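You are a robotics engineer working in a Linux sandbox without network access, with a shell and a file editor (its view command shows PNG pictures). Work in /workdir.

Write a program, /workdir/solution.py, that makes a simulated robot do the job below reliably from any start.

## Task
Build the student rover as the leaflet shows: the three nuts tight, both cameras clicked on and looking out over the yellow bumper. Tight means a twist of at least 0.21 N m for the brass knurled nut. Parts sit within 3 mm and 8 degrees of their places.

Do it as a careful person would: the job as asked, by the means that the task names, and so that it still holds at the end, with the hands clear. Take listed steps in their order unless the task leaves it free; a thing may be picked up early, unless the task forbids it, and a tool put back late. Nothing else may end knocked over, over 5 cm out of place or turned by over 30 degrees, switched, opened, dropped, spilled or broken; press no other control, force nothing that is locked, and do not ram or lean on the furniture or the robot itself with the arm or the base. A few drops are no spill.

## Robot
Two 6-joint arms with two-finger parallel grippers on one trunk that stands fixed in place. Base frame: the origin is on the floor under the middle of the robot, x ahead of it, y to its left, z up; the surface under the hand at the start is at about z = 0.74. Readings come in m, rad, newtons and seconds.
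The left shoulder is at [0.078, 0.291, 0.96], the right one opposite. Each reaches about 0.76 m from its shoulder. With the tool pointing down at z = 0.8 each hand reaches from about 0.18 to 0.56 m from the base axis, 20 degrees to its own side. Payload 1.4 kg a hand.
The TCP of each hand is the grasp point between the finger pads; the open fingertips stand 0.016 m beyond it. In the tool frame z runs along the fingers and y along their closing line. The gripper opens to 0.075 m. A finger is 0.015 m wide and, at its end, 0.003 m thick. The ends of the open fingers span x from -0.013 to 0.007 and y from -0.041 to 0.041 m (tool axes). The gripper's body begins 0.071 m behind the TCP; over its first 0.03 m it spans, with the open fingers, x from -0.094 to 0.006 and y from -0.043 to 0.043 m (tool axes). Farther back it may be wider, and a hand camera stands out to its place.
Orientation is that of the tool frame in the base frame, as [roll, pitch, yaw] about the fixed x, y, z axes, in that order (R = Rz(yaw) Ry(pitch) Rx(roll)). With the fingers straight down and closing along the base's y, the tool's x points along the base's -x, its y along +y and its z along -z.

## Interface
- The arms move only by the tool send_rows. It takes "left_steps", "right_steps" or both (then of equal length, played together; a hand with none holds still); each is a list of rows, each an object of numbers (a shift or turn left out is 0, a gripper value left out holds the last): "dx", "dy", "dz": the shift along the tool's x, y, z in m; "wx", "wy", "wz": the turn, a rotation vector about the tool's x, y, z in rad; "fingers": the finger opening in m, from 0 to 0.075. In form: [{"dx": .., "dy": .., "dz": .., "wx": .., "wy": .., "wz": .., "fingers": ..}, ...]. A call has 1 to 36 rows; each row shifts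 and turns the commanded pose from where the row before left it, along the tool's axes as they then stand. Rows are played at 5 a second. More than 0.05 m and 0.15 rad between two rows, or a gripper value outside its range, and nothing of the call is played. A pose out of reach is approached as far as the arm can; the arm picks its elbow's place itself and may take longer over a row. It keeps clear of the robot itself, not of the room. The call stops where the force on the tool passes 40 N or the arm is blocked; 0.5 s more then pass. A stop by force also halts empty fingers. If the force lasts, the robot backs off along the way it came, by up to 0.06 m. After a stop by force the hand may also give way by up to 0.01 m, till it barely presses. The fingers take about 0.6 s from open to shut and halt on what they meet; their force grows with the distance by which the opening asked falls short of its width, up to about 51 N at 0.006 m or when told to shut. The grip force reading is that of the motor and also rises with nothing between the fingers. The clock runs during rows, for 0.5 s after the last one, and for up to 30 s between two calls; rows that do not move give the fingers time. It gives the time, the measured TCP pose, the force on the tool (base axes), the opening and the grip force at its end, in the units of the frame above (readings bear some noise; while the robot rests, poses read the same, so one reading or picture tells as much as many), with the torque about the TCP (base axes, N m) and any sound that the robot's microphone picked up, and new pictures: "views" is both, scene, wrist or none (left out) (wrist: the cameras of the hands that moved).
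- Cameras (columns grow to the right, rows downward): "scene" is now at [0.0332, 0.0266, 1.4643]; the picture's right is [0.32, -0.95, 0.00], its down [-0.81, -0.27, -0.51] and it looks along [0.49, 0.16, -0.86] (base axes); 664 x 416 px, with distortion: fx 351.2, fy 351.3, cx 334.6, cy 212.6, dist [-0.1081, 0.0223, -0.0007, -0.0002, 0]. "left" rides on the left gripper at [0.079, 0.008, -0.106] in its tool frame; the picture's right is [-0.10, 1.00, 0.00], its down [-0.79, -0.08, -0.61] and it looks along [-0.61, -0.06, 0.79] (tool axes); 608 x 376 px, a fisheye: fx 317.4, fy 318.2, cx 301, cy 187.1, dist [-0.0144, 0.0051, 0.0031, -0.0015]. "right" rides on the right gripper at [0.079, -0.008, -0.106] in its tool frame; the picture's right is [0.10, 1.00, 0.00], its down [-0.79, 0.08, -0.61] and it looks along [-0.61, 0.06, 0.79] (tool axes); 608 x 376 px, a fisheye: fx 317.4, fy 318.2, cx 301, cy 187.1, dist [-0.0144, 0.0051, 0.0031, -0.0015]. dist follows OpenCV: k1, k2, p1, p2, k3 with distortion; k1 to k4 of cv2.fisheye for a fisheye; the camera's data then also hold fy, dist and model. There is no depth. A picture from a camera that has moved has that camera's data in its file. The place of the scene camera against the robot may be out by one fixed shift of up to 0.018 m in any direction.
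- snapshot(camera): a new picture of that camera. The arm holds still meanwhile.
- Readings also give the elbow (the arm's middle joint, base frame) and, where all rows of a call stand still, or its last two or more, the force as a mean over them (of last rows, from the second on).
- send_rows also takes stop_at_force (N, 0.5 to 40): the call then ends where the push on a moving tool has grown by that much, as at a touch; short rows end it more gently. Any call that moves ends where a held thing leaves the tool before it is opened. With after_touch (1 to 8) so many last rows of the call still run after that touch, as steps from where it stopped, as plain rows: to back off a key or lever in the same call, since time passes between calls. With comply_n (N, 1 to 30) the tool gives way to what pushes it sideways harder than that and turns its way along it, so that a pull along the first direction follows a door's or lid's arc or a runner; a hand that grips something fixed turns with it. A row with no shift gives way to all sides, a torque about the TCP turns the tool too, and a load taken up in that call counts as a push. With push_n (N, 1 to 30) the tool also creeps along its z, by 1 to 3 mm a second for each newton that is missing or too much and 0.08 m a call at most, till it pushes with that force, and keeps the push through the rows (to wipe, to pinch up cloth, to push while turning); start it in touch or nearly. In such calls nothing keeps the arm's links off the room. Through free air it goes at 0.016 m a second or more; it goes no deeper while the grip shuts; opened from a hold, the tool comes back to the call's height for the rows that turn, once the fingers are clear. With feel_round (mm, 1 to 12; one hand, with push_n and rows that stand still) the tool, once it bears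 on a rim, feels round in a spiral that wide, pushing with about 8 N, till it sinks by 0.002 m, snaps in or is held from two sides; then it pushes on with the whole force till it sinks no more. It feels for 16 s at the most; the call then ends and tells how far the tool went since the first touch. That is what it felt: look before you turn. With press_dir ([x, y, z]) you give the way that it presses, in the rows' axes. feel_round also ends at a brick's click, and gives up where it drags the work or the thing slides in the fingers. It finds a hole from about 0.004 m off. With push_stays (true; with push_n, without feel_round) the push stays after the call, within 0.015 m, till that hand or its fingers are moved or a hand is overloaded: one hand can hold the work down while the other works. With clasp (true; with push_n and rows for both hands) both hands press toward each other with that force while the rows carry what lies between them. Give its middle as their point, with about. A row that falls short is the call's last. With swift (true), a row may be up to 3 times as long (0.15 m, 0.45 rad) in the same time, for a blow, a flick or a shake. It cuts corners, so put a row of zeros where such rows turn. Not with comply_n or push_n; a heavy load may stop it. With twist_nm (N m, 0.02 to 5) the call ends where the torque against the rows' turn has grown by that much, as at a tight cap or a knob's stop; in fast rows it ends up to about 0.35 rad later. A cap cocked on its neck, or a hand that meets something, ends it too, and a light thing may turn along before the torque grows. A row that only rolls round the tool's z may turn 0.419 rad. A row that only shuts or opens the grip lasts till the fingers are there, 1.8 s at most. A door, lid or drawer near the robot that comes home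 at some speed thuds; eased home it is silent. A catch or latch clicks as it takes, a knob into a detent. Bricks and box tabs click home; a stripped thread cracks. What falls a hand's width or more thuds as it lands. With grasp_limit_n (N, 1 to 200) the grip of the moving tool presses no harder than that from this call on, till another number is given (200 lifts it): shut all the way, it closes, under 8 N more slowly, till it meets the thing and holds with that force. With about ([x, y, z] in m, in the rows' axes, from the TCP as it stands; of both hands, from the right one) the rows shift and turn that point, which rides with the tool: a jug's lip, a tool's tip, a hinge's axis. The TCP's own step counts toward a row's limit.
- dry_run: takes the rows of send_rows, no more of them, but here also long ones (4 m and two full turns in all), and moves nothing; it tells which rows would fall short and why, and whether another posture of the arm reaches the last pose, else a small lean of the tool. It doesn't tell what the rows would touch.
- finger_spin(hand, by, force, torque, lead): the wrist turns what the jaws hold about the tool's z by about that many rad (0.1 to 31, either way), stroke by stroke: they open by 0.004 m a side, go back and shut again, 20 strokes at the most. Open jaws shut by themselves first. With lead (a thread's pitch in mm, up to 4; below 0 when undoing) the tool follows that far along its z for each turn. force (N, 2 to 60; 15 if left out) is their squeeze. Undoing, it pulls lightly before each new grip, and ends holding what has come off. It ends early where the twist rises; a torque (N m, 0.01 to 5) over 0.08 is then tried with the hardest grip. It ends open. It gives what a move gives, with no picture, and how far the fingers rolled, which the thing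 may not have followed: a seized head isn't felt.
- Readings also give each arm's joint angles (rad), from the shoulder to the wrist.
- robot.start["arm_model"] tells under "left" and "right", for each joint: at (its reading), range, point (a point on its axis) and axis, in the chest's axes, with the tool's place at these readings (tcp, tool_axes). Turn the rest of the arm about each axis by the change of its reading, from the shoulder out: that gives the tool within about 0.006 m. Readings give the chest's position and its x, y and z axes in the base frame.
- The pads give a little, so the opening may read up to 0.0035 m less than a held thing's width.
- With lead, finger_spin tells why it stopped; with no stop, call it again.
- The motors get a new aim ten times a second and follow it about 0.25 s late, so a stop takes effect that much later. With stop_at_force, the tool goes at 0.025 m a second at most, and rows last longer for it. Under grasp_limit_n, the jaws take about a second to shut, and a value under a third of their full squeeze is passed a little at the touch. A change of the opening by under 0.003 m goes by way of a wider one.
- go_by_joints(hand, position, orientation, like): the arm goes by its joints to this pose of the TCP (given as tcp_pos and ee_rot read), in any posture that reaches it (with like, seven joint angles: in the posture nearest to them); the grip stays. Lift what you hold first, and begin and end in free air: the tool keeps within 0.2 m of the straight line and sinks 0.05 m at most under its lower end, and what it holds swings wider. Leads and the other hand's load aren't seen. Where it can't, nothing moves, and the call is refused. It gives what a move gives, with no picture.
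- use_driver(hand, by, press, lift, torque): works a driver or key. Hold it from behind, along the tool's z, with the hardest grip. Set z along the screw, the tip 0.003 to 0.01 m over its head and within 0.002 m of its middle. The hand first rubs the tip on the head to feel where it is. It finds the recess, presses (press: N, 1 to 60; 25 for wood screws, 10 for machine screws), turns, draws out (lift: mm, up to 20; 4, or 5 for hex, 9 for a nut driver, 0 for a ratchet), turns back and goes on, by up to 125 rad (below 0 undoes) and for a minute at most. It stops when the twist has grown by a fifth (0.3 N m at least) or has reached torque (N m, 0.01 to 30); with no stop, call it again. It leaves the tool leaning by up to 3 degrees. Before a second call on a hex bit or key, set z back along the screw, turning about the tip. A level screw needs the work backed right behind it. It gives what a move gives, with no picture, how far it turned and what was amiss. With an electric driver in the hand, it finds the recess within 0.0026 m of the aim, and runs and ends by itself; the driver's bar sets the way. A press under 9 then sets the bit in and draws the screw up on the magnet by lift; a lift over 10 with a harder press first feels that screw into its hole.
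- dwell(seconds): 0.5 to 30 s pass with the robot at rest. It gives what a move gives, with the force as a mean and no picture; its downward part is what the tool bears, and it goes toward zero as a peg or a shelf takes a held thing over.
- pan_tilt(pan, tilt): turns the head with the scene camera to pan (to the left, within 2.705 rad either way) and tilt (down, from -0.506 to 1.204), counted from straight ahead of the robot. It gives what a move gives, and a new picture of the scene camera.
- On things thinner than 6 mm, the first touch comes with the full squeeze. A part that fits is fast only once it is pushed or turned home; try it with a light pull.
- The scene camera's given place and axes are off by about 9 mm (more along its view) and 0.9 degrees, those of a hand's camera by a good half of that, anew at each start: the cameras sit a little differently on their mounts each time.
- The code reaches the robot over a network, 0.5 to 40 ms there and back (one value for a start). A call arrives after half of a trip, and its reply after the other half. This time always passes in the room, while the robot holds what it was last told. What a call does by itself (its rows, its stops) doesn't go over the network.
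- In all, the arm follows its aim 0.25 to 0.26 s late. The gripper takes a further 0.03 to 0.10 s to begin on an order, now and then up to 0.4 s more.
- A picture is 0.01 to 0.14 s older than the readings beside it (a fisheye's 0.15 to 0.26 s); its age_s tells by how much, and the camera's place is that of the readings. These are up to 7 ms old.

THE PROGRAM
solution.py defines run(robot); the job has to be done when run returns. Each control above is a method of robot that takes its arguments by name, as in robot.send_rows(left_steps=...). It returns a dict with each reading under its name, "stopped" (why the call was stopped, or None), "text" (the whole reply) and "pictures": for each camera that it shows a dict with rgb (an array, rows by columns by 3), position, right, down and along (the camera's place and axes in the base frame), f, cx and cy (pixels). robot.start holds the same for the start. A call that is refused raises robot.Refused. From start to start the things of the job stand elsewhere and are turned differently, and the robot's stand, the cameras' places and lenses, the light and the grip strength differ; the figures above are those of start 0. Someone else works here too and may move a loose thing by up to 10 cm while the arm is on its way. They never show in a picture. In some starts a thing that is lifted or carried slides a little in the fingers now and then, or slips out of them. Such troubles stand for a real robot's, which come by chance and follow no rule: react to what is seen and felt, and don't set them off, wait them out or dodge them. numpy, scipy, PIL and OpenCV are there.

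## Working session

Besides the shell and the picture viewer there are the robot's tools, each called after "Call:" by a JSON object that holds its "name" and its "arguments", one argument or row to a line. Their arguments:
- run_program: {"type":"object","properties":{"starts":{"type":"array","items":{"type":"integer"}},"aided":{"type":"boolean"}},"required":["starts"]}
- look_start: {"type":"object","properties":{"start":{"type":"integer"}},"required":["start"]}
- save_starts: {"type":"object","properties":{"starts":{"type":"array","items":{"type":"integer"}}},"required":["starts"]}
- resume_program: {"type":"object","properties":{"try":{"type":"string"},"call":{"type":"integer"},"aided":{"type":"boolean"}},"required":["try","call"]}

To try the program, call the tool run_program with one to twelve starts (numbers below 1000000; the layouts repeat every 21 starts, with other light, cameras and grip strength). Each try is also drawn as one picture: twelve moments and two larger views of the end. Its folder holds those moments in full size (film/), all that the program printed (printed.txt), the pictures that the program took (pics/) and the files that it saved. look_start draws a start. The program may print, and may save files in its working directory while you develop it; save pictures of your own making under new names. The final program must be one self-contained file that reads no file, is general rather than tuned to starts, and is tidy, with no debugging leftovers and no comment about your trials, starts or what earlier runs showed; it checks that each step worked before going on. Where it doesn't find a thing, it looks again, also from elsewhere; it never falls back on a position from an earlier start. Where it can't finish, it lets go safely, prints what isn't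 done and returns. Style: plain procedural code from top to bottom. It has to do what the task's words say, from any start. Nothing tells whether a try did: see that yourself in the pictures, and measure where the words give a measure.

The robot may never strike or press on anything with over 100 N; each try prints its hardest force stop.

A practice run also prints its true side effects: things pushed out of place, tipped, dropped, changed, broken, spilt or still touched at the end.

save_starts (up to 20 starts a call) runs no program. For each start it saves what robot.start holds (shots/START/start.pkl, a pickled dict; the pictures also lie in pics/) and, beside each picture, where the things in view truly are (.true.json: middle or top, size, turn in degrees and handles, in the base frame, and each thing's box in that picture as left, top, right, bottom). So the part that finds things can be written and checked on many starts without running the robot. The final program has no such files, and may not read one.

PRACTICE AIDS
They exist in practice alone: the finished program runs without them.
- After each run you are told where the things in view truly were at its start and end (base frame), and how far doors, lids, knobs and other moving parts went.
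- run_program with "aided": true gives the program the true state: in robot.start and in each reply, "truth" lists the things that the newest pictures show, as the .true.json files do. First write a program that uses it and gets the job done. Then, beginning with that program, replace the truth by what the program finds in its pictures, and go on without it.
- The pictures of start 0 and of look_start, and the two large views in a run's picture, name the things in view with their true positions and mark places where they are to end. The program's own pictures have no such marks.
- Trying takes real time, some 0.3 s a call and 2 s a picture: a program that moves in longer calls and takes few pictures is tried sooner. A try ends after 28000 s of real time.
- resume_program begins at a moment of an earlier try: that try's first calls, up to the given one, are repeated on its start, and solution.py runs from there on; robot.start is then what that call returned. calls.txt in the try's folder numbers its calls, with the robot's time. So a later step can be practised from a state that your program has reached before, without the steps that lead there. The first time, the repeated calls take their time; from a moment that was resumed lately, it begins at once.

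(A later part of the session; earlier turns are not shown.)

```bash
cd /workdir && cat src/g_plan.py; cat dev/hooks.py; cat dev/x1.py; cat dev/x6.py; cat dev/ed.py
```

```text
# ---------------------------------------------------------------- choosing grips

def holds(points, headings, width, depth=10, pitches=range(-40, 61, 5)):
    """Ways to hold an upright part, with one of its points lying so deep beyond the TCP.

    Each tells how awkward it is, the tool's pose in the part's frame, and the width between the fingers.
    """
    return [(hypot(*point[:2]) / 40 + (width > 60) + 2 * (width < 10),
             shift(*point) @ pointing(yaw, pitch) @ shift(z=-depth), width * MM)
            for point in points for yaw in headings for pitch in pitches]


LOOSE, SQUARE, WIDE = (.5, .5, 1.5, 1.5, 1.5, 15), (.5, .5, 1.5, 1, 1, .5), (.5, .5, 1.5, .7, .7, .3)
# entry: how high over its seat the part first meets the rover; tolerance: how well it is lined up there
PARTS = {
    'short post': dict(entry=116, tolerance=LOOSE, holds=holds([(0, 0, 18)], [0], 15.6)),
    'long post': dict(entry=70, tolerance=LOOSE, holds=holds([(0, 0, 28)], [0], 15.6)),
    'mast': dict(entry=12, tolerance=LOOSE, holds=holds([(0, 0, 48)], [0], 12.6)),
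    'nut': dict(entry=8, tolerance=LOOSE, holds=holds([(0, 0, 11)], [0], 27)),
    'battery': dict(entry=11, tolerance=SQUARE,
                    holds=holds([(x, 0, 20) for x in (-18, 0, 10, 18)], [0], 34) + holds([(0, 0, 20)], [90], 66)),
    'computer': dict(entry=11, tolerance=SQUARE, holds=holds([(0, y, 20) for y in (0, 15, -15)], [90, -90], 48)),
    'plywood deck': dict(entry=76, tolerance=WIDE,
                         holds=holds([(-7.8, 0, 14)], [90, -90], 55) + holds([(-7.8, 38.9, 15), (-7.8, -38.9, 15)], [0], 3)),
    'top deck': dict(entry=15, tolerance=WIDE, holds=holds([(14, 40, 15), (14, -40, 15)], range(-90, 91, 15), 20)),
    'black camera': dict(entry=6.4, tolerance=SQUARE, holds=holds([(0, 0, 17)], [90, -90], 24)),
    'crossbar': dict(entry=12, tolerance=SQUARE, holds=holds([(0, y, 9) for y in (0, 15, -15)], [90], 20)
                     + holds([(0, 0, 31.7)], range(-45, 46, 15), 8, depth=1, pitches=range(-40, 36, 5))),
    'white camera': dict(entry=10, tolerance=(.5, .5, 1.5, 1.5, 1.5, 1.5),
                         holds=holds([(0, 0, 22)], [0], 44) + holds([(0, 0, 22)], [90, -90], 26))}
STEPS = (
    [(f'short post#{i}', shift(*RODS[i], 55)) for i in range(3)]
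    + [('battery#0', shift(-12, 32, 55)), ('battery#1', shift(-12, -32, 55)), ('plywood deck', shift(z=95))]
    + [(f'long post#{i}', shift(*RODS[i], 101)) for i in range(3)]
    + [('computer', shift(-7.8, 0, 101)), ('top deck', shift(z=156))]
    + [(f'nut#{i}', shift(*RODS[i], 162)) for i in range(3)]
    + [('black camera', shift(-43.9, 0, 162)), ('mast#0', shift(14, -40, 164)), ('mast#1', shift(14, 40, 164)),
       ('crossbar', shift(14, 0, 246)), ('white camera', shift(14, 0, 259.5))])
MISHAPS = collections.Counter()  # how often each step has gone wrong
SLIDE = 38  # mm that a short post slides down by itself, since its rod would meet the palm


def spins(kind, T):
    """The poses in which a part looks the same as at T."""
    poses = [T @ turn(z=angle) for angle in range(0, 360, 10 if kind in ROUND else 180 if kind in EITHER_WAY else 360)]
    if kind in STICKS and lean(T) > 20:
        poses += [spun @ pose(None, 2 * middle_of(kind)) @ turn(y=180) for spun in poses]
    return poses


def tip_holds(kind):
    """More ways to hold a part that has fallen over: with the fingertips, from any side."""
    sides = [turn(), turn(z=180), turn(z=90), turn(z=-90), turn(x=90), turn(x=-90)]
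    if kind in ROUND:
        sides = [turn()] + [pose(None, .55 * middle_of(kind))] * (kind in STICKS)
    tools = [side @ pointing(0, pitch) for side in sides for pitch in range(0, 360, 5)] + [turn(x=90)]
    ways = [(.5, pose(None, middle_of(kind)) @ T @ shift(z=-13), np.ptp(main_body(kind)['points'] @ T[:3, 1])) for T in tools]
    if kind == 'crossbar':
        ways += holds([(0, 0, 22.5)], [0], 8, pitches=[*range(-90, -40, 5), *range(45, 91, 5)])
    return [way for way in ways if way[2] < .06]


def gape(T, width):
    """How far the fingers are open as they go round a part that lies at T."""
    return min(OPEN, width + (.011 if lean(T) > 20 else .024))


def easiest(hand, tools, rise, tree, points, caution=1.0):
    """The cost and the index of that tool pose which the arm holds with most ease and room, and can rise from."""
    costs, best = [], (np.inf, 0)
    for index, T in enumerate(tools):
        low = joints_for(hand, T, False)
        if leeway(low) > .08 * caution:
            margin = min(min(leeway(q), q[2] - .5) for q in (low, joints_for(hand, raised(T, rise), False)))
            slant = .5 * ((180 - lean(T)) / 45) ** 2 + (T[2, 1] / .15) ** 2
            if margin > .08 * caution:
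                costs.append((3 * max(0, .35 - margin) + (.1 / margin) ** 2 + .5 * abs(low[4]) + .2 * abs(low[5]) + slant, index))
    for cost, index in sorted(costs):
        if cost < best[0]:
            free = clearance(tree, tools[index], points)
            if free > .0035 * caution:
                best = min(best, (cost + (.008 / free) ** 2, index), key=lambda one: one[0])
    return best


def surroundings(name, goal):
    """What a hand must keep clear of as it puts the part at goal."""
    points = obstacles(name, *HANDS)
    return cKDTree(points[norm(points[:, :2] - goal[:2, 3], axis=1) > .006] if kind_of(name) in ROUND else points)


def sweep(goal, grip, tree, sense):
    """By how many degrees the left hand can swing round a nut at goal, to the left (sense 1) or right (-1)."""
    points = hand_points('left', .042)[::2]
    for angle in range(10, 200, 10):
        T = goal @ turn(z=sense * angle) @ grip
        q = joints_for('left', T, False)
        if leeway(q) < .12 or q[2] < .72 or clearance(tree, T, points) < .002:
            break
    return angle - 10


def way_to_fit(kind, goal, spare, grip, width, tree, caution=1.0):
    """The cost of fitting a part with this grip from spare mm over its entry, and the part's pose on its seat."""
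    goals, low = spins(kind, goal), SLIDE * (kind == 'short post')
    cost, index = easiest('left', [raised(T, low * MM) @ grip for T in goals], (PARTS[kind]['entry'] + spare - low) * MM,
                          tree, hand_points('left', width + .005), caution)
    cost += max(0, 130 - lean(grip)) / 4  # nearly level, the hand's camera sees little of the rover
    if kind == 'nut' and cost < np.inf:
        cost += (120 / (1 + sum(sweep(goals[index], grip, tree, sense) for sense in (1, -1)))) ** 2
    return cost, goals[index]


def ways_to_take(hand, kind, T, choice, tree):
    """For each hold, the cost of taking a part that lies at T, and the part's pose as turned for it."""
    poses, ways = np.array(spins(kind, T)), []
    floor = bottom(kind, T) - .7 * MM
    for _, grip, width in choice:
        tools = poses @ grip
        tips = tools[:, 2, 3] + .016 * tools[:, 2, 2] - .0063 * np.abs(tools[:, 2, 0])
        sound = np.flatnonzero((tips > floor) & (tools[:, 2, 2] < -.2) & (np.abs(tools[:, 2, 1]) < .5))
        cost, index = easiest(hand, tools[sound], .045, tree, hand_points(hand, gape(T, width)))
        ways.append((cost, poses[sound[index]] if len(sound) else T))
    return ways


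def free_places(name, sides):
    """Poses in which a part can be laid on the table clear of all else: on each of these sides, turned every way."""
    kind, places = kind_of(name), []
    tree = cKDTree(np.vstack([carry(POSE[other], SKIN[kind_of(other)])[:, :2] for other in loose_things() if other != name]))
    spots = np.mgrid[.31:.5:.02, -.12:.52:.02].reshape(2, -1).T
    room = tree.query(spots)[0].clip(max=.08)
    for handy, side in itertools.product(((.34, .12), (.34, .02), (.4, .3)), sides):
        for yaw in [0] if kind in ROUND and abs(side[2, 2]) > .5 else range(0, 360, 30):
            poses = (standing(*spot, yaw) @ side for spot in spots[np.argsort(norm(spots - handy, axis=1) - 1.5 * room)])
            free = (T for T in poses if tree.query(carry(T, SKIN[kind][::5])[:, :2])[0].min() > .022)
            places += itertools.islice(free, 1)
    return places


def next_move(name, seat):
    """The first move of the easiest way to get a part to its seat, regripping it on the table where that helps.

    Returns the hand, the grip, the width, the part's pose as turned for the grip, and where to lay it, if anywhere.
    """
    kind, start, goal = kind_of(name), place(name), place('base') @ seat
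    fallen, near_goal = lean(start) > 20, surroundings(name, goal)
    usual = PARTS[kind]['holds']
    choice = usual + (tip_holds(kind) if fallen else [])
    tree = cKDTree(obstacles(name, *HANDS))
    variety = np.random.default_rng(MISHAPS[name]).random(len(choice)) * max(0, MISHAPS[name] - 1)
    awkward, fitting = [hold[0] for hold in choice] + variety, np.full((2, len(choice)), np.inf)
    for i, (_, grip, width) in enumerate(choice if kind in STICKS else usual):
        fitting[0, i] = way_to_fit(kind, goal, 12, grip, width, near_goal)[0]

    def options(places):
        ways = [[ways_to_take(hand, kind, T, choice, tree) for hand in HANDS] for T in places]
        return ways, np.array([[[cost for cost, _ in row] for row in rows] for rows in ways])

    ways, costs = options([start])  # by place, hand and hold
    onward, laying = fitting, None
    if (costs + awkward + fitting).min() > (awkward + fitting).min() + 3:
        steady = rests(kind)[kind == 'mast':1 if not fallen else 2 if kind in STICKS else None]
        ways, costs = options([start] + free_places(name, steady))
        for _ in range(4):
            laying = 1 + costs + (costs + awkward + onward).min((1, 2), keepdims=True)
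            laying[0] = np.inf
            onward = np.minimum(fitting, laying.min(0))
    total = costs[0] + awkward + onward
    if total.min() == np.inf:
        raise Trouble(f'no grip takes the {kind} to its place')
    h, i = np.unravel_index(total.argmin(), total.shape)
    spot = ways[laying[:, h, i].argmin()][h][i][1] if onward[h, i] < fitting[h, i] else None
    note('PLAN', name, total.min(), HANDS[h], round(choice[i][2] * 1e3), 'l%.0f' % lean(start), *[
        'p%.0f y%.0f' % (degrees(asin(-(T @ choice[i][1])[2, 0])), heading(T @ choice[i][1] @ turn(z=90)) - 90) for T in (ways[0][h][i][1], spot) if T is not None],
        'rel%.0f' % (180 - lean(choice[i][1])) if spot is None else 'to l%.0f %.2f %.2f' % (lean(spot), *spot[:2, 3]))
    return HANDS[h], *choice[i][1:], ways[0][h][i][1], spot

# ---- dev hooks
import pickle, time, traceback
REC=[]
def _state(): return dict(POSE=dict(POSE),PARENT=dict(PARENT),BIAS=dict(BIAS),DRIFT=dict(DRIFT),LIVE={k:v for k,v in LIVE.items() if k not in('robot','pictures','truth','arm_model')})
def _thin(v):
    d={k:x for k,x in v.items() if k not in('rgb','smooth')}; d['sum']=int(np.asarray(v['rgb'],np.int64).sum()); return d
def note(*a):
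    s=' '.join(str(np.round(x,2)) if isinstance(x,(float,np.ndarray,np.floating)) else str(x) for x in a)
    REC.append(dict(what='note',text=s,t=LIVE.get('time_s'),call=_calls[0]))
_calls=[0]
_as_view=as_view
def as_view(p,c):
    v=_as_view(p,c); v['call']=_calls[0]; return v
class _Robot:
    def __init__(s,r): s._r=r; s.start=r.start; s.Refused=r.Refused
    def __getattr__(s,n):
        def f(**k):
            _calls[0]+=1; r=getattr(s._r,n)(**k)
            if n!='snapshot': REC.append(dict(what='call',name=n,call=_calls[0],opts={a:b for a,b in k.items() if 'steps' not in a},aim=dict(AIM),reply={a:b for a,b in r.items() if a!='pictures'}))
            elif 'truth' in r: REC.append(dict(what='truth',truth=r['truth'],call=_calls[0]))
            return r
        return f
def _wrap(n,views=False):
    f=globals()[n]
    def g(*a,**k):
        e=dict(what=n,args=(([_thin(v) for v in a[0]],)+a[1:] if views else a),kw=k,before=_state(),call=_calls[0],t=LIVE.get('time_s'))
        try:
            e['result']=f(*a,**k); return e['result']
        finally:
            e['after']=_state(); REC.append(e)
    globals()[n]=g
_find=find
def find(view,name,*a,**k):
    e=dict(what='find',args=([_thin(view)],name)+a,kw=k,before=_state(),call=_calls[0]); e['result']=_find(view,name,*a,**k); e['after']=_state(); REC.append(e); return e['result']
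_wrap('measure',True); _wrap('take_bearings'); _wrap('steer'); _wrap('trim')
_SAVE=('POSE','PARENT','BIAS','DRIFT','AIM','LEAD','KICK',"SIGHTS","FITTED","LOST","UPSET","MISHAPS")
def checkpoint(tag):
    import copy
    REC.append(dict(what='check',tag=tag,call=_calls[0],state=copy.deepcopy({k:globals()[k] for k in _SAVE}))); note('CHECK',tag,'cpu',round(time.process_time()),'real',round(time.time()-_t0))
def restore(robot,st):
    for k,v in st.items(): globals()[k].clear(); globals()[k].update(v)
    LIVE['robot']=robot; take_in(robot.start)
final_run=run
def run(robot):
    global _t0
    _t0=time.time(); np.set_printoptions(suppress=True,linewidth=200,precision=2)
    try: experiment(_Robot(robot))
    except BaseException as err: note('CRASH',[(f.name,f.lineno) for f in traceback.extract_tb(err.__traceback__)][2:],repr(err))
    checkpoint('end'); pickle.dump(REC,open('rec.pkl','wb'))
import random
DROPS={}
_steer=steer
def steer(hand,path,*a,**k):
    name=held(hand)
    if name in DROPS and traceback.extract_stack()[-2].name=='travel':
        P=np.array([links(hand,q)[0][:3,3] for q in [joints(hand)]+list(path)]); d=np.cumsum(norm(np.diff(P,axis=0),axis=1))
        n=min(len(path),1+int((d<DROPS.pop(name)).sum()))
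        _steer(hand,path[:n],False); note('DROP',name,place(name)[:3,3]*1e3)
        play(hand,[],fingers=opening(hand)+.01,rest=3); lose(name,True)
        raise Trouble('dropped on purpose')
    return _steer(hand,path,*a,**k)
experiment=final_run
def experiment(robot):
    r=random.Random(int(abs(robot.start['left_tcp_pos'][2])*1e4)+int(robot.start['pictures']['scene']['rgb'].sum()))
    names=[n for n,_ in STEPS]
    for n in r.sample(names,3): DROPS[n]=r.uniform(.01,.3)
    note('DROPS',DROPS)
    final_run(robot)
import os; os.chdir('/workdir')
def sub(f,a,b):
    f='src/'+[x for x in os.listdir('src') if x.startswith(f)][0]
    s=open(f).read(); assert s.count(a)==1,(f,a,s.count(a)); open(f,'w').write(s.replace(a,b))
def cut(f,a,b,new):
    f='src/'+[x for x in os.listdir('src') if x.startswith(f)][0]
    s=open(f).read(); i=s.index(a); j=s.index(b,i+1) if b else len(s); open(f,'w').write(s[:i]+new+s[j:])
```

```bash
cd /workdir && cat src/h_work.py
```

```text
# ---------------------------------------------------------------- finding things again

def look_at(point, yaw, distance, normal=(0, 0, 1)):
    """Show a hand's camera a face with this normal at point, from about this heading and so many mm off.

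    Returns the view, or None.
    """
    tools = [pointing(yaw + aside, pitch) @ shift(z=-distance - more) for aside in (0, 18, -18, 36, -36)
             for pitch in (20, 32, 45, 5) for more in (0, 40) if pitch > 5 or distance > 100]
    eyes = [(T @ POSE['left camera'])[:3, 3] for T in tools]
    tools = [pose(None, point) @ T for T, eye in zip(tools, eyes) if abs(eye @ normal) > .4 * norm(eye)]
    (cost, index), hand = min((easiest(hand, tools, .01, cKDTree(obstacles(*HANDS)), hand_points(hand, OPEN)), hand)
                              for hand in HANDS if not held(hand))
    if cost == np.inf:
        return None
    park(HANDS[hand == 'left'])
    travel(hand, tools[index], fingers=OPEN)
    view = snap(hand)
    measure([view], [name for name in neighbours(hand, 9) if norm(POSE[name][:2, 3] - point[:2]) > .005])
    return view


def seek(name, hints):
    """Search the table with the hands' cameras, first at the poses hinted at and where the thing was last."""
    spots = [T[:2, 3] for T in hints] + [LOST[name]] + list(np.mgrid[.36:.55:.18, -.12:.5:.2].reshape(2, -1).T)
    spots[len(hints):] = sorted(spots[len(hints):], key=lambda spot: norm(spot - LOST[name]))
    for spot in spots:
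        views = []
        for yaw in (-60, 60, 0):
            view = look_at(on_surface([spot], name)[0], yaw, 170)
            views += [keep_for_search(view, f'look {yaw}')] if view else []
        park_both()
        found = recognise(views, name, spot, hints + [place('base') @ seat for part, seat in STEPS if part == name])
        note('SEEK', name, spot, len(views), found, evidence(views, [name]), agreement(views, [name]), POSE[name][:3, 3] * 1e3, lean(POSE[name]))
        if found:
            attach(name, 'base' if name != 'base' and norm(gap(POSE['base'], POSE[name])[:2]) < .095 else None)
            return
        lose(name, True)
    raise Trouble(f'the {kind_of(name)} was not found')


def take_stock(needed):
    """Look at the table with the arms out of the way, and find again what is no longer in its place."""
    park_both()
    scene = snap('scene')
    for name in loose_things():
        before = POSE[name]
        fit([scene], things(name), flat(name, 1.5, 1), 12)
        gone = evidence([scene], things(name)) < -1
        POSE[name] = before
        if gone:
            lose(name, lean(before) > 20)
    for name in sorted(LOST, key=lambda name: name in UPSET):
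        found = find_on_table(scene, name)
        note('REFIND', name, found, name in UPSET, (POSE[name][:2, 3] - LOST[name]) * 1e3)
        if name in UPSET or not found and name in (needed, 'base', 'rack'):
            hints = [POSE[name]] * found
            lose(name, True)
            seek(name, hints)
        elif not found:
            POSE[name] = standing(*LOST[name])
        UPSET.discard(name)
        del LOST[name]


def face(view, name):
    """Fit a part to the view both ways round and keep the better; returns by how much evidence it is better."""
    best = {}
    for start in [POSE[name] @ shift(x) for x in (0, 9, -9)]:
        for way in (0, 1, 0):
            POSE[name] = start
            fit([view], [name], flat(name, 5, 4), 60)
            best[way] = max(best.get(way, (-np.inf,)), (evidence([view], [name]), POSE[name]), key=lambda one: one[0])
            start = POSE[name] @ turn(z=180)
    POSE[name] = best[int(best[1][0] > best[0][0])][1]
    return abs(best[1][0] - best[0][0])


def inspect(name):
    """Look at a part from one side after another; returns whether its lenses or ports told which way it faces."""
    start, looks = POSE[name], []
    for distance, side in itertools.product((70, 150), (0, 45, -45)):
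        yaw = (heading(start) + 90) % 180 - 90 + side
        view = len(looks) < 3 and look_at(carry(start, middle_of(kind_of(name))), yaw, distance, start[:3, 0])
        if view:
            lead = face(view, name)
            looks.append(agreement([view], [name]))
            note('inspect', name, view['frame'], lead, looks[-1], heading(POSE[name]))
            if lead > 4 and looks[-1] > .52:
                return True
            POSE[name] = start
    if looks and max(looks) < .52:
        lose(name, False)
        raise Trouble(f'the {kind_of(name)} is not where it was')
    return False


# ---------------------------------------------------------------- picking

PADS = shift(z=8)  # the middle of the finger pads, about which a held part may turn


def in_hand(hand):
    return inv(POSE[hand]) @ place(held(hand))


def approach(hand, name, grip, width):
    """Put the open fingers round a part."""
    root, T, narrow = chain(name)[-1], place(name) @ grip, gape(place(name), width)
    sure = .25 if kind_of(name) == 'nut' else .33 if MISHAPS[name] > 1 else .45 if MISHAPS[name] else .5 if root in PLATES else .6
    cramped = clearance(cKDTree(obstacles(name, *HANDS)), raised(T, .022), hand_points(hand, OPEN)) < .004
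    travel(hand, raised(T, .04), fingers=narrow if cramped else OPEN)
    for height in (.022, 0):
        view = snap(hand)
        measure([view], neighbours(hand) + [root])
        fit([view], things(root), flat(root, 9, 4), 150)
        measure([view], neighbours(hand) + [root], guesses=0)
        note('pick look', name, agreement([view], [name]), agreement([view], things(root)), DRIFT[hand] * 1e3)
        if agreement([view], [name]) < .25 or agreement([view], things(root)) < sure:
            if root != 'base':
                lose(root, lean(POSE[root]) > 20)
            raise Trouble(f'the {kind_of(name)} is not where it was')
        T = raised(place(name) @ grip, height)
        slide(hand, T, .012, fingers=None if height else narrow, rest=1)
        trim(hand, reach_for(hand, T), T[:3, 3], (1.5, 1.5, 4, 3, 3, 4) if height else (.8, .8, 1.2, 1.2, 1.2, 3), 6)
    note('at grip', gap(T, POSE[hand]) * 1e3)
    if POSE[hand][2, 3] > T[2, 3] + .008:
        raise Trouble(f'the fingers did not get round the {kind_of(name)}')


def pick(hand, name, grip, width, start):
    """Grip a part and lift it; start is its pose, as turned for this grip."""
    attach(name, PARENT.get(name), inv(place(PARENT.get(name))) @ start)
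    approach(hand, name, grip, width)
    lift = max(40, PARTS[kind_of(name)]['entry'] + 12) if PARENT[name] == 'base' else 40
    play(hand, [slack(hand)], fingers=width + .003, rest=1)
    play(hand, [], fingers=0, rest=4, grasp_limit_n=200)
    view = snap(hand)
    attach(name, None)
    measure([view], neighbours(hand, 7) + [name], {name: upright(name, within(1.5, 1.5, .1, .7, .7, 3))})
    note('gripped', opening(hand) * 1e3, LIVE[hand + '_gripper_force'], agreement([view], [name]), twist(inv(grip) @ inv(place(name)) @ POSE[hand]) * 1e3)
    if not -.0035 < opening(hand) - width < .002 or opening(hand) < .0008:
        raise Trouble(f'the fingers missed the {kind_of(name)}')
    attach('grip#' + hand, hand, PADS)
    attach(name, 'grip#' + hand)
    withdraw(hand, lift)


def look_at_load(hands, roots):
    """Measure the part that the first of the hands holds against the things on roots.

    The part is expected where it was gripped; if it has slid from there, it is measured again with more freedom.
    """
    name, frame = held(hands[0]), 'grip#' + hands[0]
    views = [snap(hand) for hand in hands]
    for give in (1, 4):
        POSE[frame] = PADS
        info = upright(frame, within(.35, .35, 1.2, 1.2, 1.2, 1.2)) / give ** 2 + within(99, .3, 99, .5, 99, .5)
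        measure(views, roots + [name], {frame: info})
        slip = twist(inv(PADS) @ POSE[frame])
        note('load', give, agreement(views, [name]), agreement(views, things('base')), tally(views, things('base'))[1], slip * 1e3)
        if give == 1 and slip @ info @ slip < 9:
            break
        POSE[name], POSE[frame] = untwist(slip) @ POSE[name], PADS
    return views


def open_up(hand, width=None):
    play(hand, [slack(hand)], rest=1)
    play(hand, [], fingers=width or opening(hand) + .013, rest=2)


def let_go(hand, parent):
    open_up(hand)
    attach(held(hand), parent)


def set_down(hand, spot):
    name = held(hand)
    travel(hand, raised(spot @ inv(in_hand(hand)), .025))
    look_at_load([hand], neighbours(hand))
    slide(hand, raised(spot @ inv(in_hand(hand)), -.003), .008, free_air=False)
    let_go(hand, None)
    hinge = np.cross(spot[:3, 2], (0, 0, 1))
    tipping = radians((lean(spot) + 45) % 90 - 45) * hinge / (norm(hinge) + 1e-6)
    T = moved(spot, gap(spot, POSE[name]) * (1, 1, 0, 0, 0, 1) + np.append(np.zeros(3), tipping))
    POSE[name] = raised(T, TABLE - bottom(kind_of(name), T))
    withdraw(hand, 40)
    if norm(tipping) > radians(15):
        lose(name, True)


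def put_aside(hand):
    """Lay what the hand holds on a free part of the table."""
    kind = kind_of(held(hand))
    spots = [T for spot in free_places(held(hand), [np.eye(4)] + rests(kind)[1:]) for T in spins(kind, spot)]
    cost, index = easiest(hand, [T @ inv(in_hand(hand)) for T in spots], .04, cKDTree(obstacles(*HANDS)),
                          hand_points(hand, opening(hand) + .013))
    if cost == np.inf:
        raise Trouble(f'there is no room to put the {kind} aside')
    park(HANDS[hand == 'left'])
    set_down(hand, spots[index])


def fetch(name, seat):
    """Take a part into the left hand, so that it can go to its seat."""
    faced = kind_of(name) not in ('computer', 'black camera', 'white camera')
    for _ in range(6):
        stands = name in loose_things() and lean(POSE[name]) < 3
        faced = faced or stands and inspect(name)
        hand, grip, width, start, spot = next_move(name, seat)
        park(HANDS[hand == 'left'])
        pick(hand, name, grip, width, start)
        if stands and not faced:
            put_aside(hand)
        elif spot is None:
            return
        else:
            set_down(hand, spot)
        if name in LOST:
            take_stock(name)
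    raise Trouble(f'no grip takes the {kind_of(name)} to its place')


# ---------------------------------------------------------------- fitting

FITTED = set()  # the parts that are known to be in their places
WATCHED = ('top deck', 'black camera', 'crossbar', 'white camera')  # these hide their seats from the left hand
THREAD = 1.25  # mm per turn
TIGHT = 0.43  # N m as read; of this, up to 0.15 is the wrist's own friction


def tool_over(seat, height):
    """The left tool's pose that holds its part so many mm over the seat."""
    return place('base') @ seat @ shift(z=height) @ inv(in_hand('left'))


def offset(name, seat):
    """How far a part is from its seat, in mm."""
    return gap(place('base') @ seat, place(name))[:3] / MM


def watch(seat, entry):
    """Bring the right hand's camera to look at a seat from the side."""
    x, y, z = (place('base') @ seat)[:3, 3]
    tree = cKDTree(obstacles('right'))
    for aside in np.arange(.25, .42, .03):
        T = standing(x - .1, POSE['base'][1, 3] - aside, 0, max(.97, z + entry * MM + .07)) @ pointing(66, 38)
        T = tool_at('right', overhead('right', T, T[2, 3]))
        if tree.query(carry(T, hand_points('right', OPEN)[::5]))[0].min() > .08:
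            break
    travel('right', T)


def line_up(name, seat, eyes):
    """Steer the part by sight till it hangs just over where it enters; returns the joints' way in from there."""
    part = PARTS[kind_of(name)]
    down = np.eye(6)[1] * MM / (norm((place(name)[:3, 3] - FOOT['left'])[:2]) - .02)
    for count in range(7):
        views = look_at_load(eyes, ['base'])
        if evidence(views, things('base')) < -5:
            raise Trouble('the rover is not where it was')
        touch = reach_for('left', tool_over(seat, part['entry']))
        note('hover', count, offset(name, seat) - (0, 0, part['entry']), gap(place('base') @ seat, place(name))[3:] * 57.3)
        if count == 0:
            steer('left', [joints('left') * (1 - s) + (touch - 6 * down) * s for s in eased(1)])
        if trim('left', touch - 5 * down, place(name)[:3, 3], part['tolerance'], 3, .005) == 0 and count:
            break
        play('left', [], rest=1)
    start = joints('left')
    start[1] = touch[1]
    return [start + down * mm for mm in (-2, 0, 2)]


def swing(seat, angle, sink=0.0, pace=7.5, **options):
    """Turn the left hand about the upright through a seat."""
    axis, start = place('base') @ seat, POSE['left']
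    steer('left', [reach_for('left', axis @ turn(z=angle * s) @ shift(z=-sink * s) @ inv(axis) @ start)
                   for s in eased(abs(angle) / pace)], free_air=False, rest=1, **options)


def enter(name, seat, eyes):
    """Lower the part into or onto what takes it; returns whether it went in."""
    kind, entry = kind_of(name), PARTS[kind_of(name)]['entry']
    path = line_up(name, seat, eyes)
    T = moved(tool_at('left', path[-1]), DRIFT['left'])
    steer('left', path + line('left', T, raised(T, -min(9, entry - 2) * MM), .005), free_air=False, rest=2)
    look_at_load(eyes, ['base'])
    note('ENGAGE', name, offset(name, seat) - (0, 0, entry), LIVE['left_contact_force'])
    if kind == 'nut':
        if offset(name, seat)[2] < entry / 2:
            return False
        tree = surroundings(name, place(name))
        swing(seat, -sweep(place('base') @ seat @ shift(z=entry), inv(in_hand('left')), tree, -1), 4)
        slide('left', raised(POSE['left'], .006), free_air=False, rest=2)
        look_at_load(eyes, ['base'])
        note('PULL', offset(name, seat), LIVE['left_contact_force'])
    *aside, height = offset(name, seat)
    return norm(aside) < 4 and height < entry - (-2 if kind == 'nut' else 1.5 if 'camera' in kind else 4)


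def draw_off(name, seat):
    """Raise the held part till it is clear of the rover; if it is caught there, leave it rather than drag the rover."""
    before, up = POSE['left'][2, 3], PARTS[kind_of(name)]['entry'] + 2 - offset(name, seat)[2]
    withdraw('left', 12)
    note('draw off', (POSE['left'][2, 3] - before) * 1e3)
    if POSE['left'][2, 3] < before + 4 * MM:
        let_go('left', 'base')
        up = 25
    withdraw('left', max(2, up))


def insert(name, seat):
    """Carry the held part to its seat and get it started there.

    Returns the seat as turned for this grip, and the hands whose cameras look at it.
    """
    kind, entry, goal = kind_of(name), PARTS[kind_of(name)]['entry'], place('base') @ seat
    tree, gripped = surroundings(name, goal), in_hand('left')
    cost, goal = way_to_fit(kind, goal, 8, inv(gripped), opening('left') - .003, tree, caution=.45)
    note('insert', cost)
    if cost == np.inf:
        put_aside('left')
        raise Trouble(f'the {kind} sat badly in the fingers')
    seat = inv(place('base')) @ goal
    for attempt in range(3):
        eyes = HANDS if attempt or MISHAPS[name] or kind in WATCHED else HANDS[:1]
        travel('left', tool_over(seat, entry + 14))
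        if len(eyes) > 1:
            watch(seat, entry)
        if enter(name, seat, eyes):
            return seat, eyes
        draw_off(name, seat)
        if held('left') and norm(gap(gripped, in_hand('left'))[:3]) > .007:
            put_aside('left')
        if not held('left'):
            break
    raise Trouble(f'the {kind} did not go in')


def push_home(name, seat):
    """Lower a started part onto its seat, press it on and let it go."""
    kind = kind_of(name)
    lowest = SLIDE if kind == 'short post' else -2
    slide('left', tool_over(seat, lowest), .008, free_air=False, rest=2)
    if 'camera' in kind:
        for force in (10, 15, 20, 26, 32):
            if not HEARD & {'snap', 'click'}:
                press('left', place(name)[:3, 3], force)
                note('PRESS', force, offset(name, seat), LIVE['left_contact_force'], HEARD)
        if not HEARD & {'snap', 'click'}:
            raise Trouble(f'the {kind} did not click on')
        FITTED.add(name)
    elif lowest <= 0:
        press('left', place(name)[:3, 3], 8)
    let_go('left', 'base')
    POSE[name] = seat
    withdraw('left', 15, 20)


def at_seat(name, seat):
    misses = [twist(inv(T) @ POSE[name]) for T in spins(kind_of(name), seat)]
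    return PARENT.get(name) == 'base' and any(norm(x[:3]) < 3 * MM and norm(x[3:]) < radians(6.5) for x in misses)


def check_seat(name, seat, eyes):
    """See that a part sits in its place; in doubt, the right hand takes a second look."""
    for second in (False, True):
        if second:
            watch(seat, 0)
        POSE[name] = seat
        views = [snap(hand) for hand in (HANDS if second else eyes)]
        measure(views, ['base'], {name: within(1, 1, 2, 1, 1, 1)})
        note('SEATED', name, agreement(views, [name]), offset(name, seat), twist(inv(seat) @ POSE[name])[3:] * 57.3)
        if agreement(views, [name]) > .33 and at_seat(name, seat):
            POSE[name] = seat
            return FITTED.add(name)
    lose(name, True)
    raise Trouble(f'the {kind_of(name)} does not sit in its place')


def stroke(seat, span, height):
    """Turn the nut by span degrees, in short steps once it is nearly down; returns whether it has got tight."""
    step = (height - .8) / THREAD * 360
    play('left', [slack('left')], fingers=0, rest=4, grasp_limit_n=25 if step > 13 else 200)
    while span > 0:
        if opening('left') < .023:
            open_up('left', .04)
            raise Trouble('the fingers missed the nut')
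        step = min(span, max(13, step))
        swing(seat, -step, step / 360 * THREAD, grasp_limit_n=25 if step > 13 else 200)
        note('end', round(step), LIVE['left_ft_torque'][2], LIVE['left_gripper_force'], opening('left') * 1e3, LIVE['left_contact_force'])
        if LIVE['left_ft_torque'][2] > TIGHT:
            return True
        span, step = span - step, 0
    return False


def grip_for_turning(name, seat, tree):
    """Have the open fingers round a started nut so that they can turn it well; returns that grip."""
    nut = place(name)
    ways = [(*way_to_fit('nut', nut, 12, grip, width, tree), grip, width) for _, grip, width in PARTS['nut']['holds']]
    cost, goal, grip, width = min(ways, key=lambda way: way[0])
    now = shift(z=11) @ pose((inv(nut) @ POSE['left'])[:3, :3]) @ shift(z=-10)
    note('turning', cost, way_to_fit('nut', nut, 12, now, width, tree)[0], 180 - lean(grip), 180 - lean(now))
    if norm(gap(nut @ now, POSE['left'])[:3]) < .015 and way_to_fit('nut', nut, 12, now, width, tree)[0] <= cost + 1.2:
        return now
    POSE[name] = inv(place('base')) @ goal
    withdraw('left', 15, 20)
    approach('left', name, grip, width)
    return inv(nut) @ goal @ grip


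def tighten(name, seat):
    """Screw down a started nut, stroke by stroke, till it is tight."""
    height = np.clip((bottom('nut', POSE[name]) - seat[2, 3]) / MM, 0, 8)
    POSE[name] = seat @ shift(z=height)
    tree = surroundings(name, place(name))
    grip = grip_for_turning(name, seat, tree)
    left, right = (sweep(place('base') @ seat @ shift(z=4), grip, tree, sense) for sense in (1, -1))
    span = np.clip(left + right, 20, 150)
    first = (left - right + span) / 2
    for _ in range(9 * 360 // span):
        POSE[name] = seat @ shift(z=height)
        now = heading(inv(place(name)) @ POSE['left'] @ inv(grip))
        steer('left', [reach_for('left', place(name) @ turn(z=now + (first - now) * s) @ grip)
                       for s in eased(abs(first - now) / 7.5)], free_air=False)
        settle('left')
        view = snap('left')
        measure([view], ['base'], {name: within(.3, .3, 1, .5, .5, 1)})
        height, T = np.clip(offset(name, seat)[2], 0, 8), place(name) @ turn(z=first) @ grip
        note('stroke', span, offset(name, seat), agreement([view], [name]), agreement([view], things('base')), gap(T, POSE['left']) * 1e3)
        if agreement([view], [name]) < .22 or evidence([view], things('base')) < 0:
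            raise Trouble('the nut is not where it was')
        trim('left', reach_for('left', T), place(name)[:3, 3], (2, 2.5, 2, 3, 3, 15), 6)
        tight = stroke(seat, span, height) and height < 1.5
        if 'crack' in HEARD:
            break
        FITTED.update([name] * bool(tight))
        open_up('left', .04)
        if tight:
            POSE[name] = seat
            return withdraw('left', 15, 20)
        height = max(0, height - span / 360 * THREAD)
    raise Trouble('the nut does not get tight')


def install(name, seat):
    """Do one step of the leaflet, or what is left of it."""
    kind = kind_of(name)
    if kind == 'nut' and PARENT.get(name) == 'base' and norm(offset(name, seat)[:2]) < 4:
        return tighten(name, seat)
    if at_seat(name, seat) and 'camera' not in kind:
        POSE[name] = seat
        return FITTED.add(name)
    if held('left') != name:
        fetch(name, seat)
    checkpoint('picked ' + name)
    HEARD.clear()
    seat, eyes = insert(name, seat)
    if kind == 'nut':
        let_go('left', 'base')
        park('right')
        tighten(name, seat)
    else:
        push_home(name, seat)
        if name not in FITTED:
            check_seat(name, seat, eyes)
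        park('right')
    checkpoint('put ' + name)


# ---------------------------------------------------------------- the job

def get_clear():
    """After a mishap, open the empty hands and raise both, drawing a held part off the rover."""
    for hand in HANDS:
        play(hand, [slack(hand)], rest=5)
        if opening(hand) < .0008 and held(hand):
            lose(held(hand), True)
        if held(hand) in FITTED:
            attach(held(hand), 'base')
        name = held(hand)
        if not name:
            open_up(hand)
        if name and hand == 'left' and norm(offset(name, dict(STEPS)[name])[:2]) < 8:
            draw_off(name, dict(STEPS)[name])
        elif POSE[hand][2, 3] < 1.08:
            withdraw(hand, 25)


def see_through(name, seat):
    """Try a step till it has worked, taking stock after each mishap."""
    for attempt in range(6):
        try:
            if attempt:
                get_clear()
            for hand in filter(held, HANDS if attempt > 1 else ['right']):
                take_stock(None)
                put_aside(hand)
            if attempt > 1 and name not in FITTED:
                lose(name, True)
            if attempt or LOST:
                take_stock(name)
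            if name not in FITTED:
                install(name, seat)
            return
        except (Trouble, LIVE['robot'].Refused) as trouble:
            print(f'{kind_of(name)}: {trouble}')
            MISHAPS[name] += 1
            note('TROUBLE', name, trouble, [f.name for f in traceback.extract_tb(trouble.__traceback__)][2:])
    raise Trouble(f'the {kind_of(name)} could not be fitted')


def run(robot):
    try:
        survey(robot)
        take_stock(None)
        checkpoint('survey')
        for name, seat in STEPS:
            see_through(name, seat)
    except (Trouble, robot.Refused) as trouble:
        print(f'Stopping: {trouble}')
    try:
        if len(FITTED) < len(STEPS):
            get_clear()
        for hand in filter(held, HANDS):
            put_aside(hand)
        park_both()
    except (Trouble, robot.Refused) as trouble:
        print(f'The hands are not clear: {trouble}')
    missing = [kind_of(name) for name, _ in STEPS if name not in FITTED]
    print(f'Not done: {", ".join(missing)}' if missing else 'The rover is built.')
```

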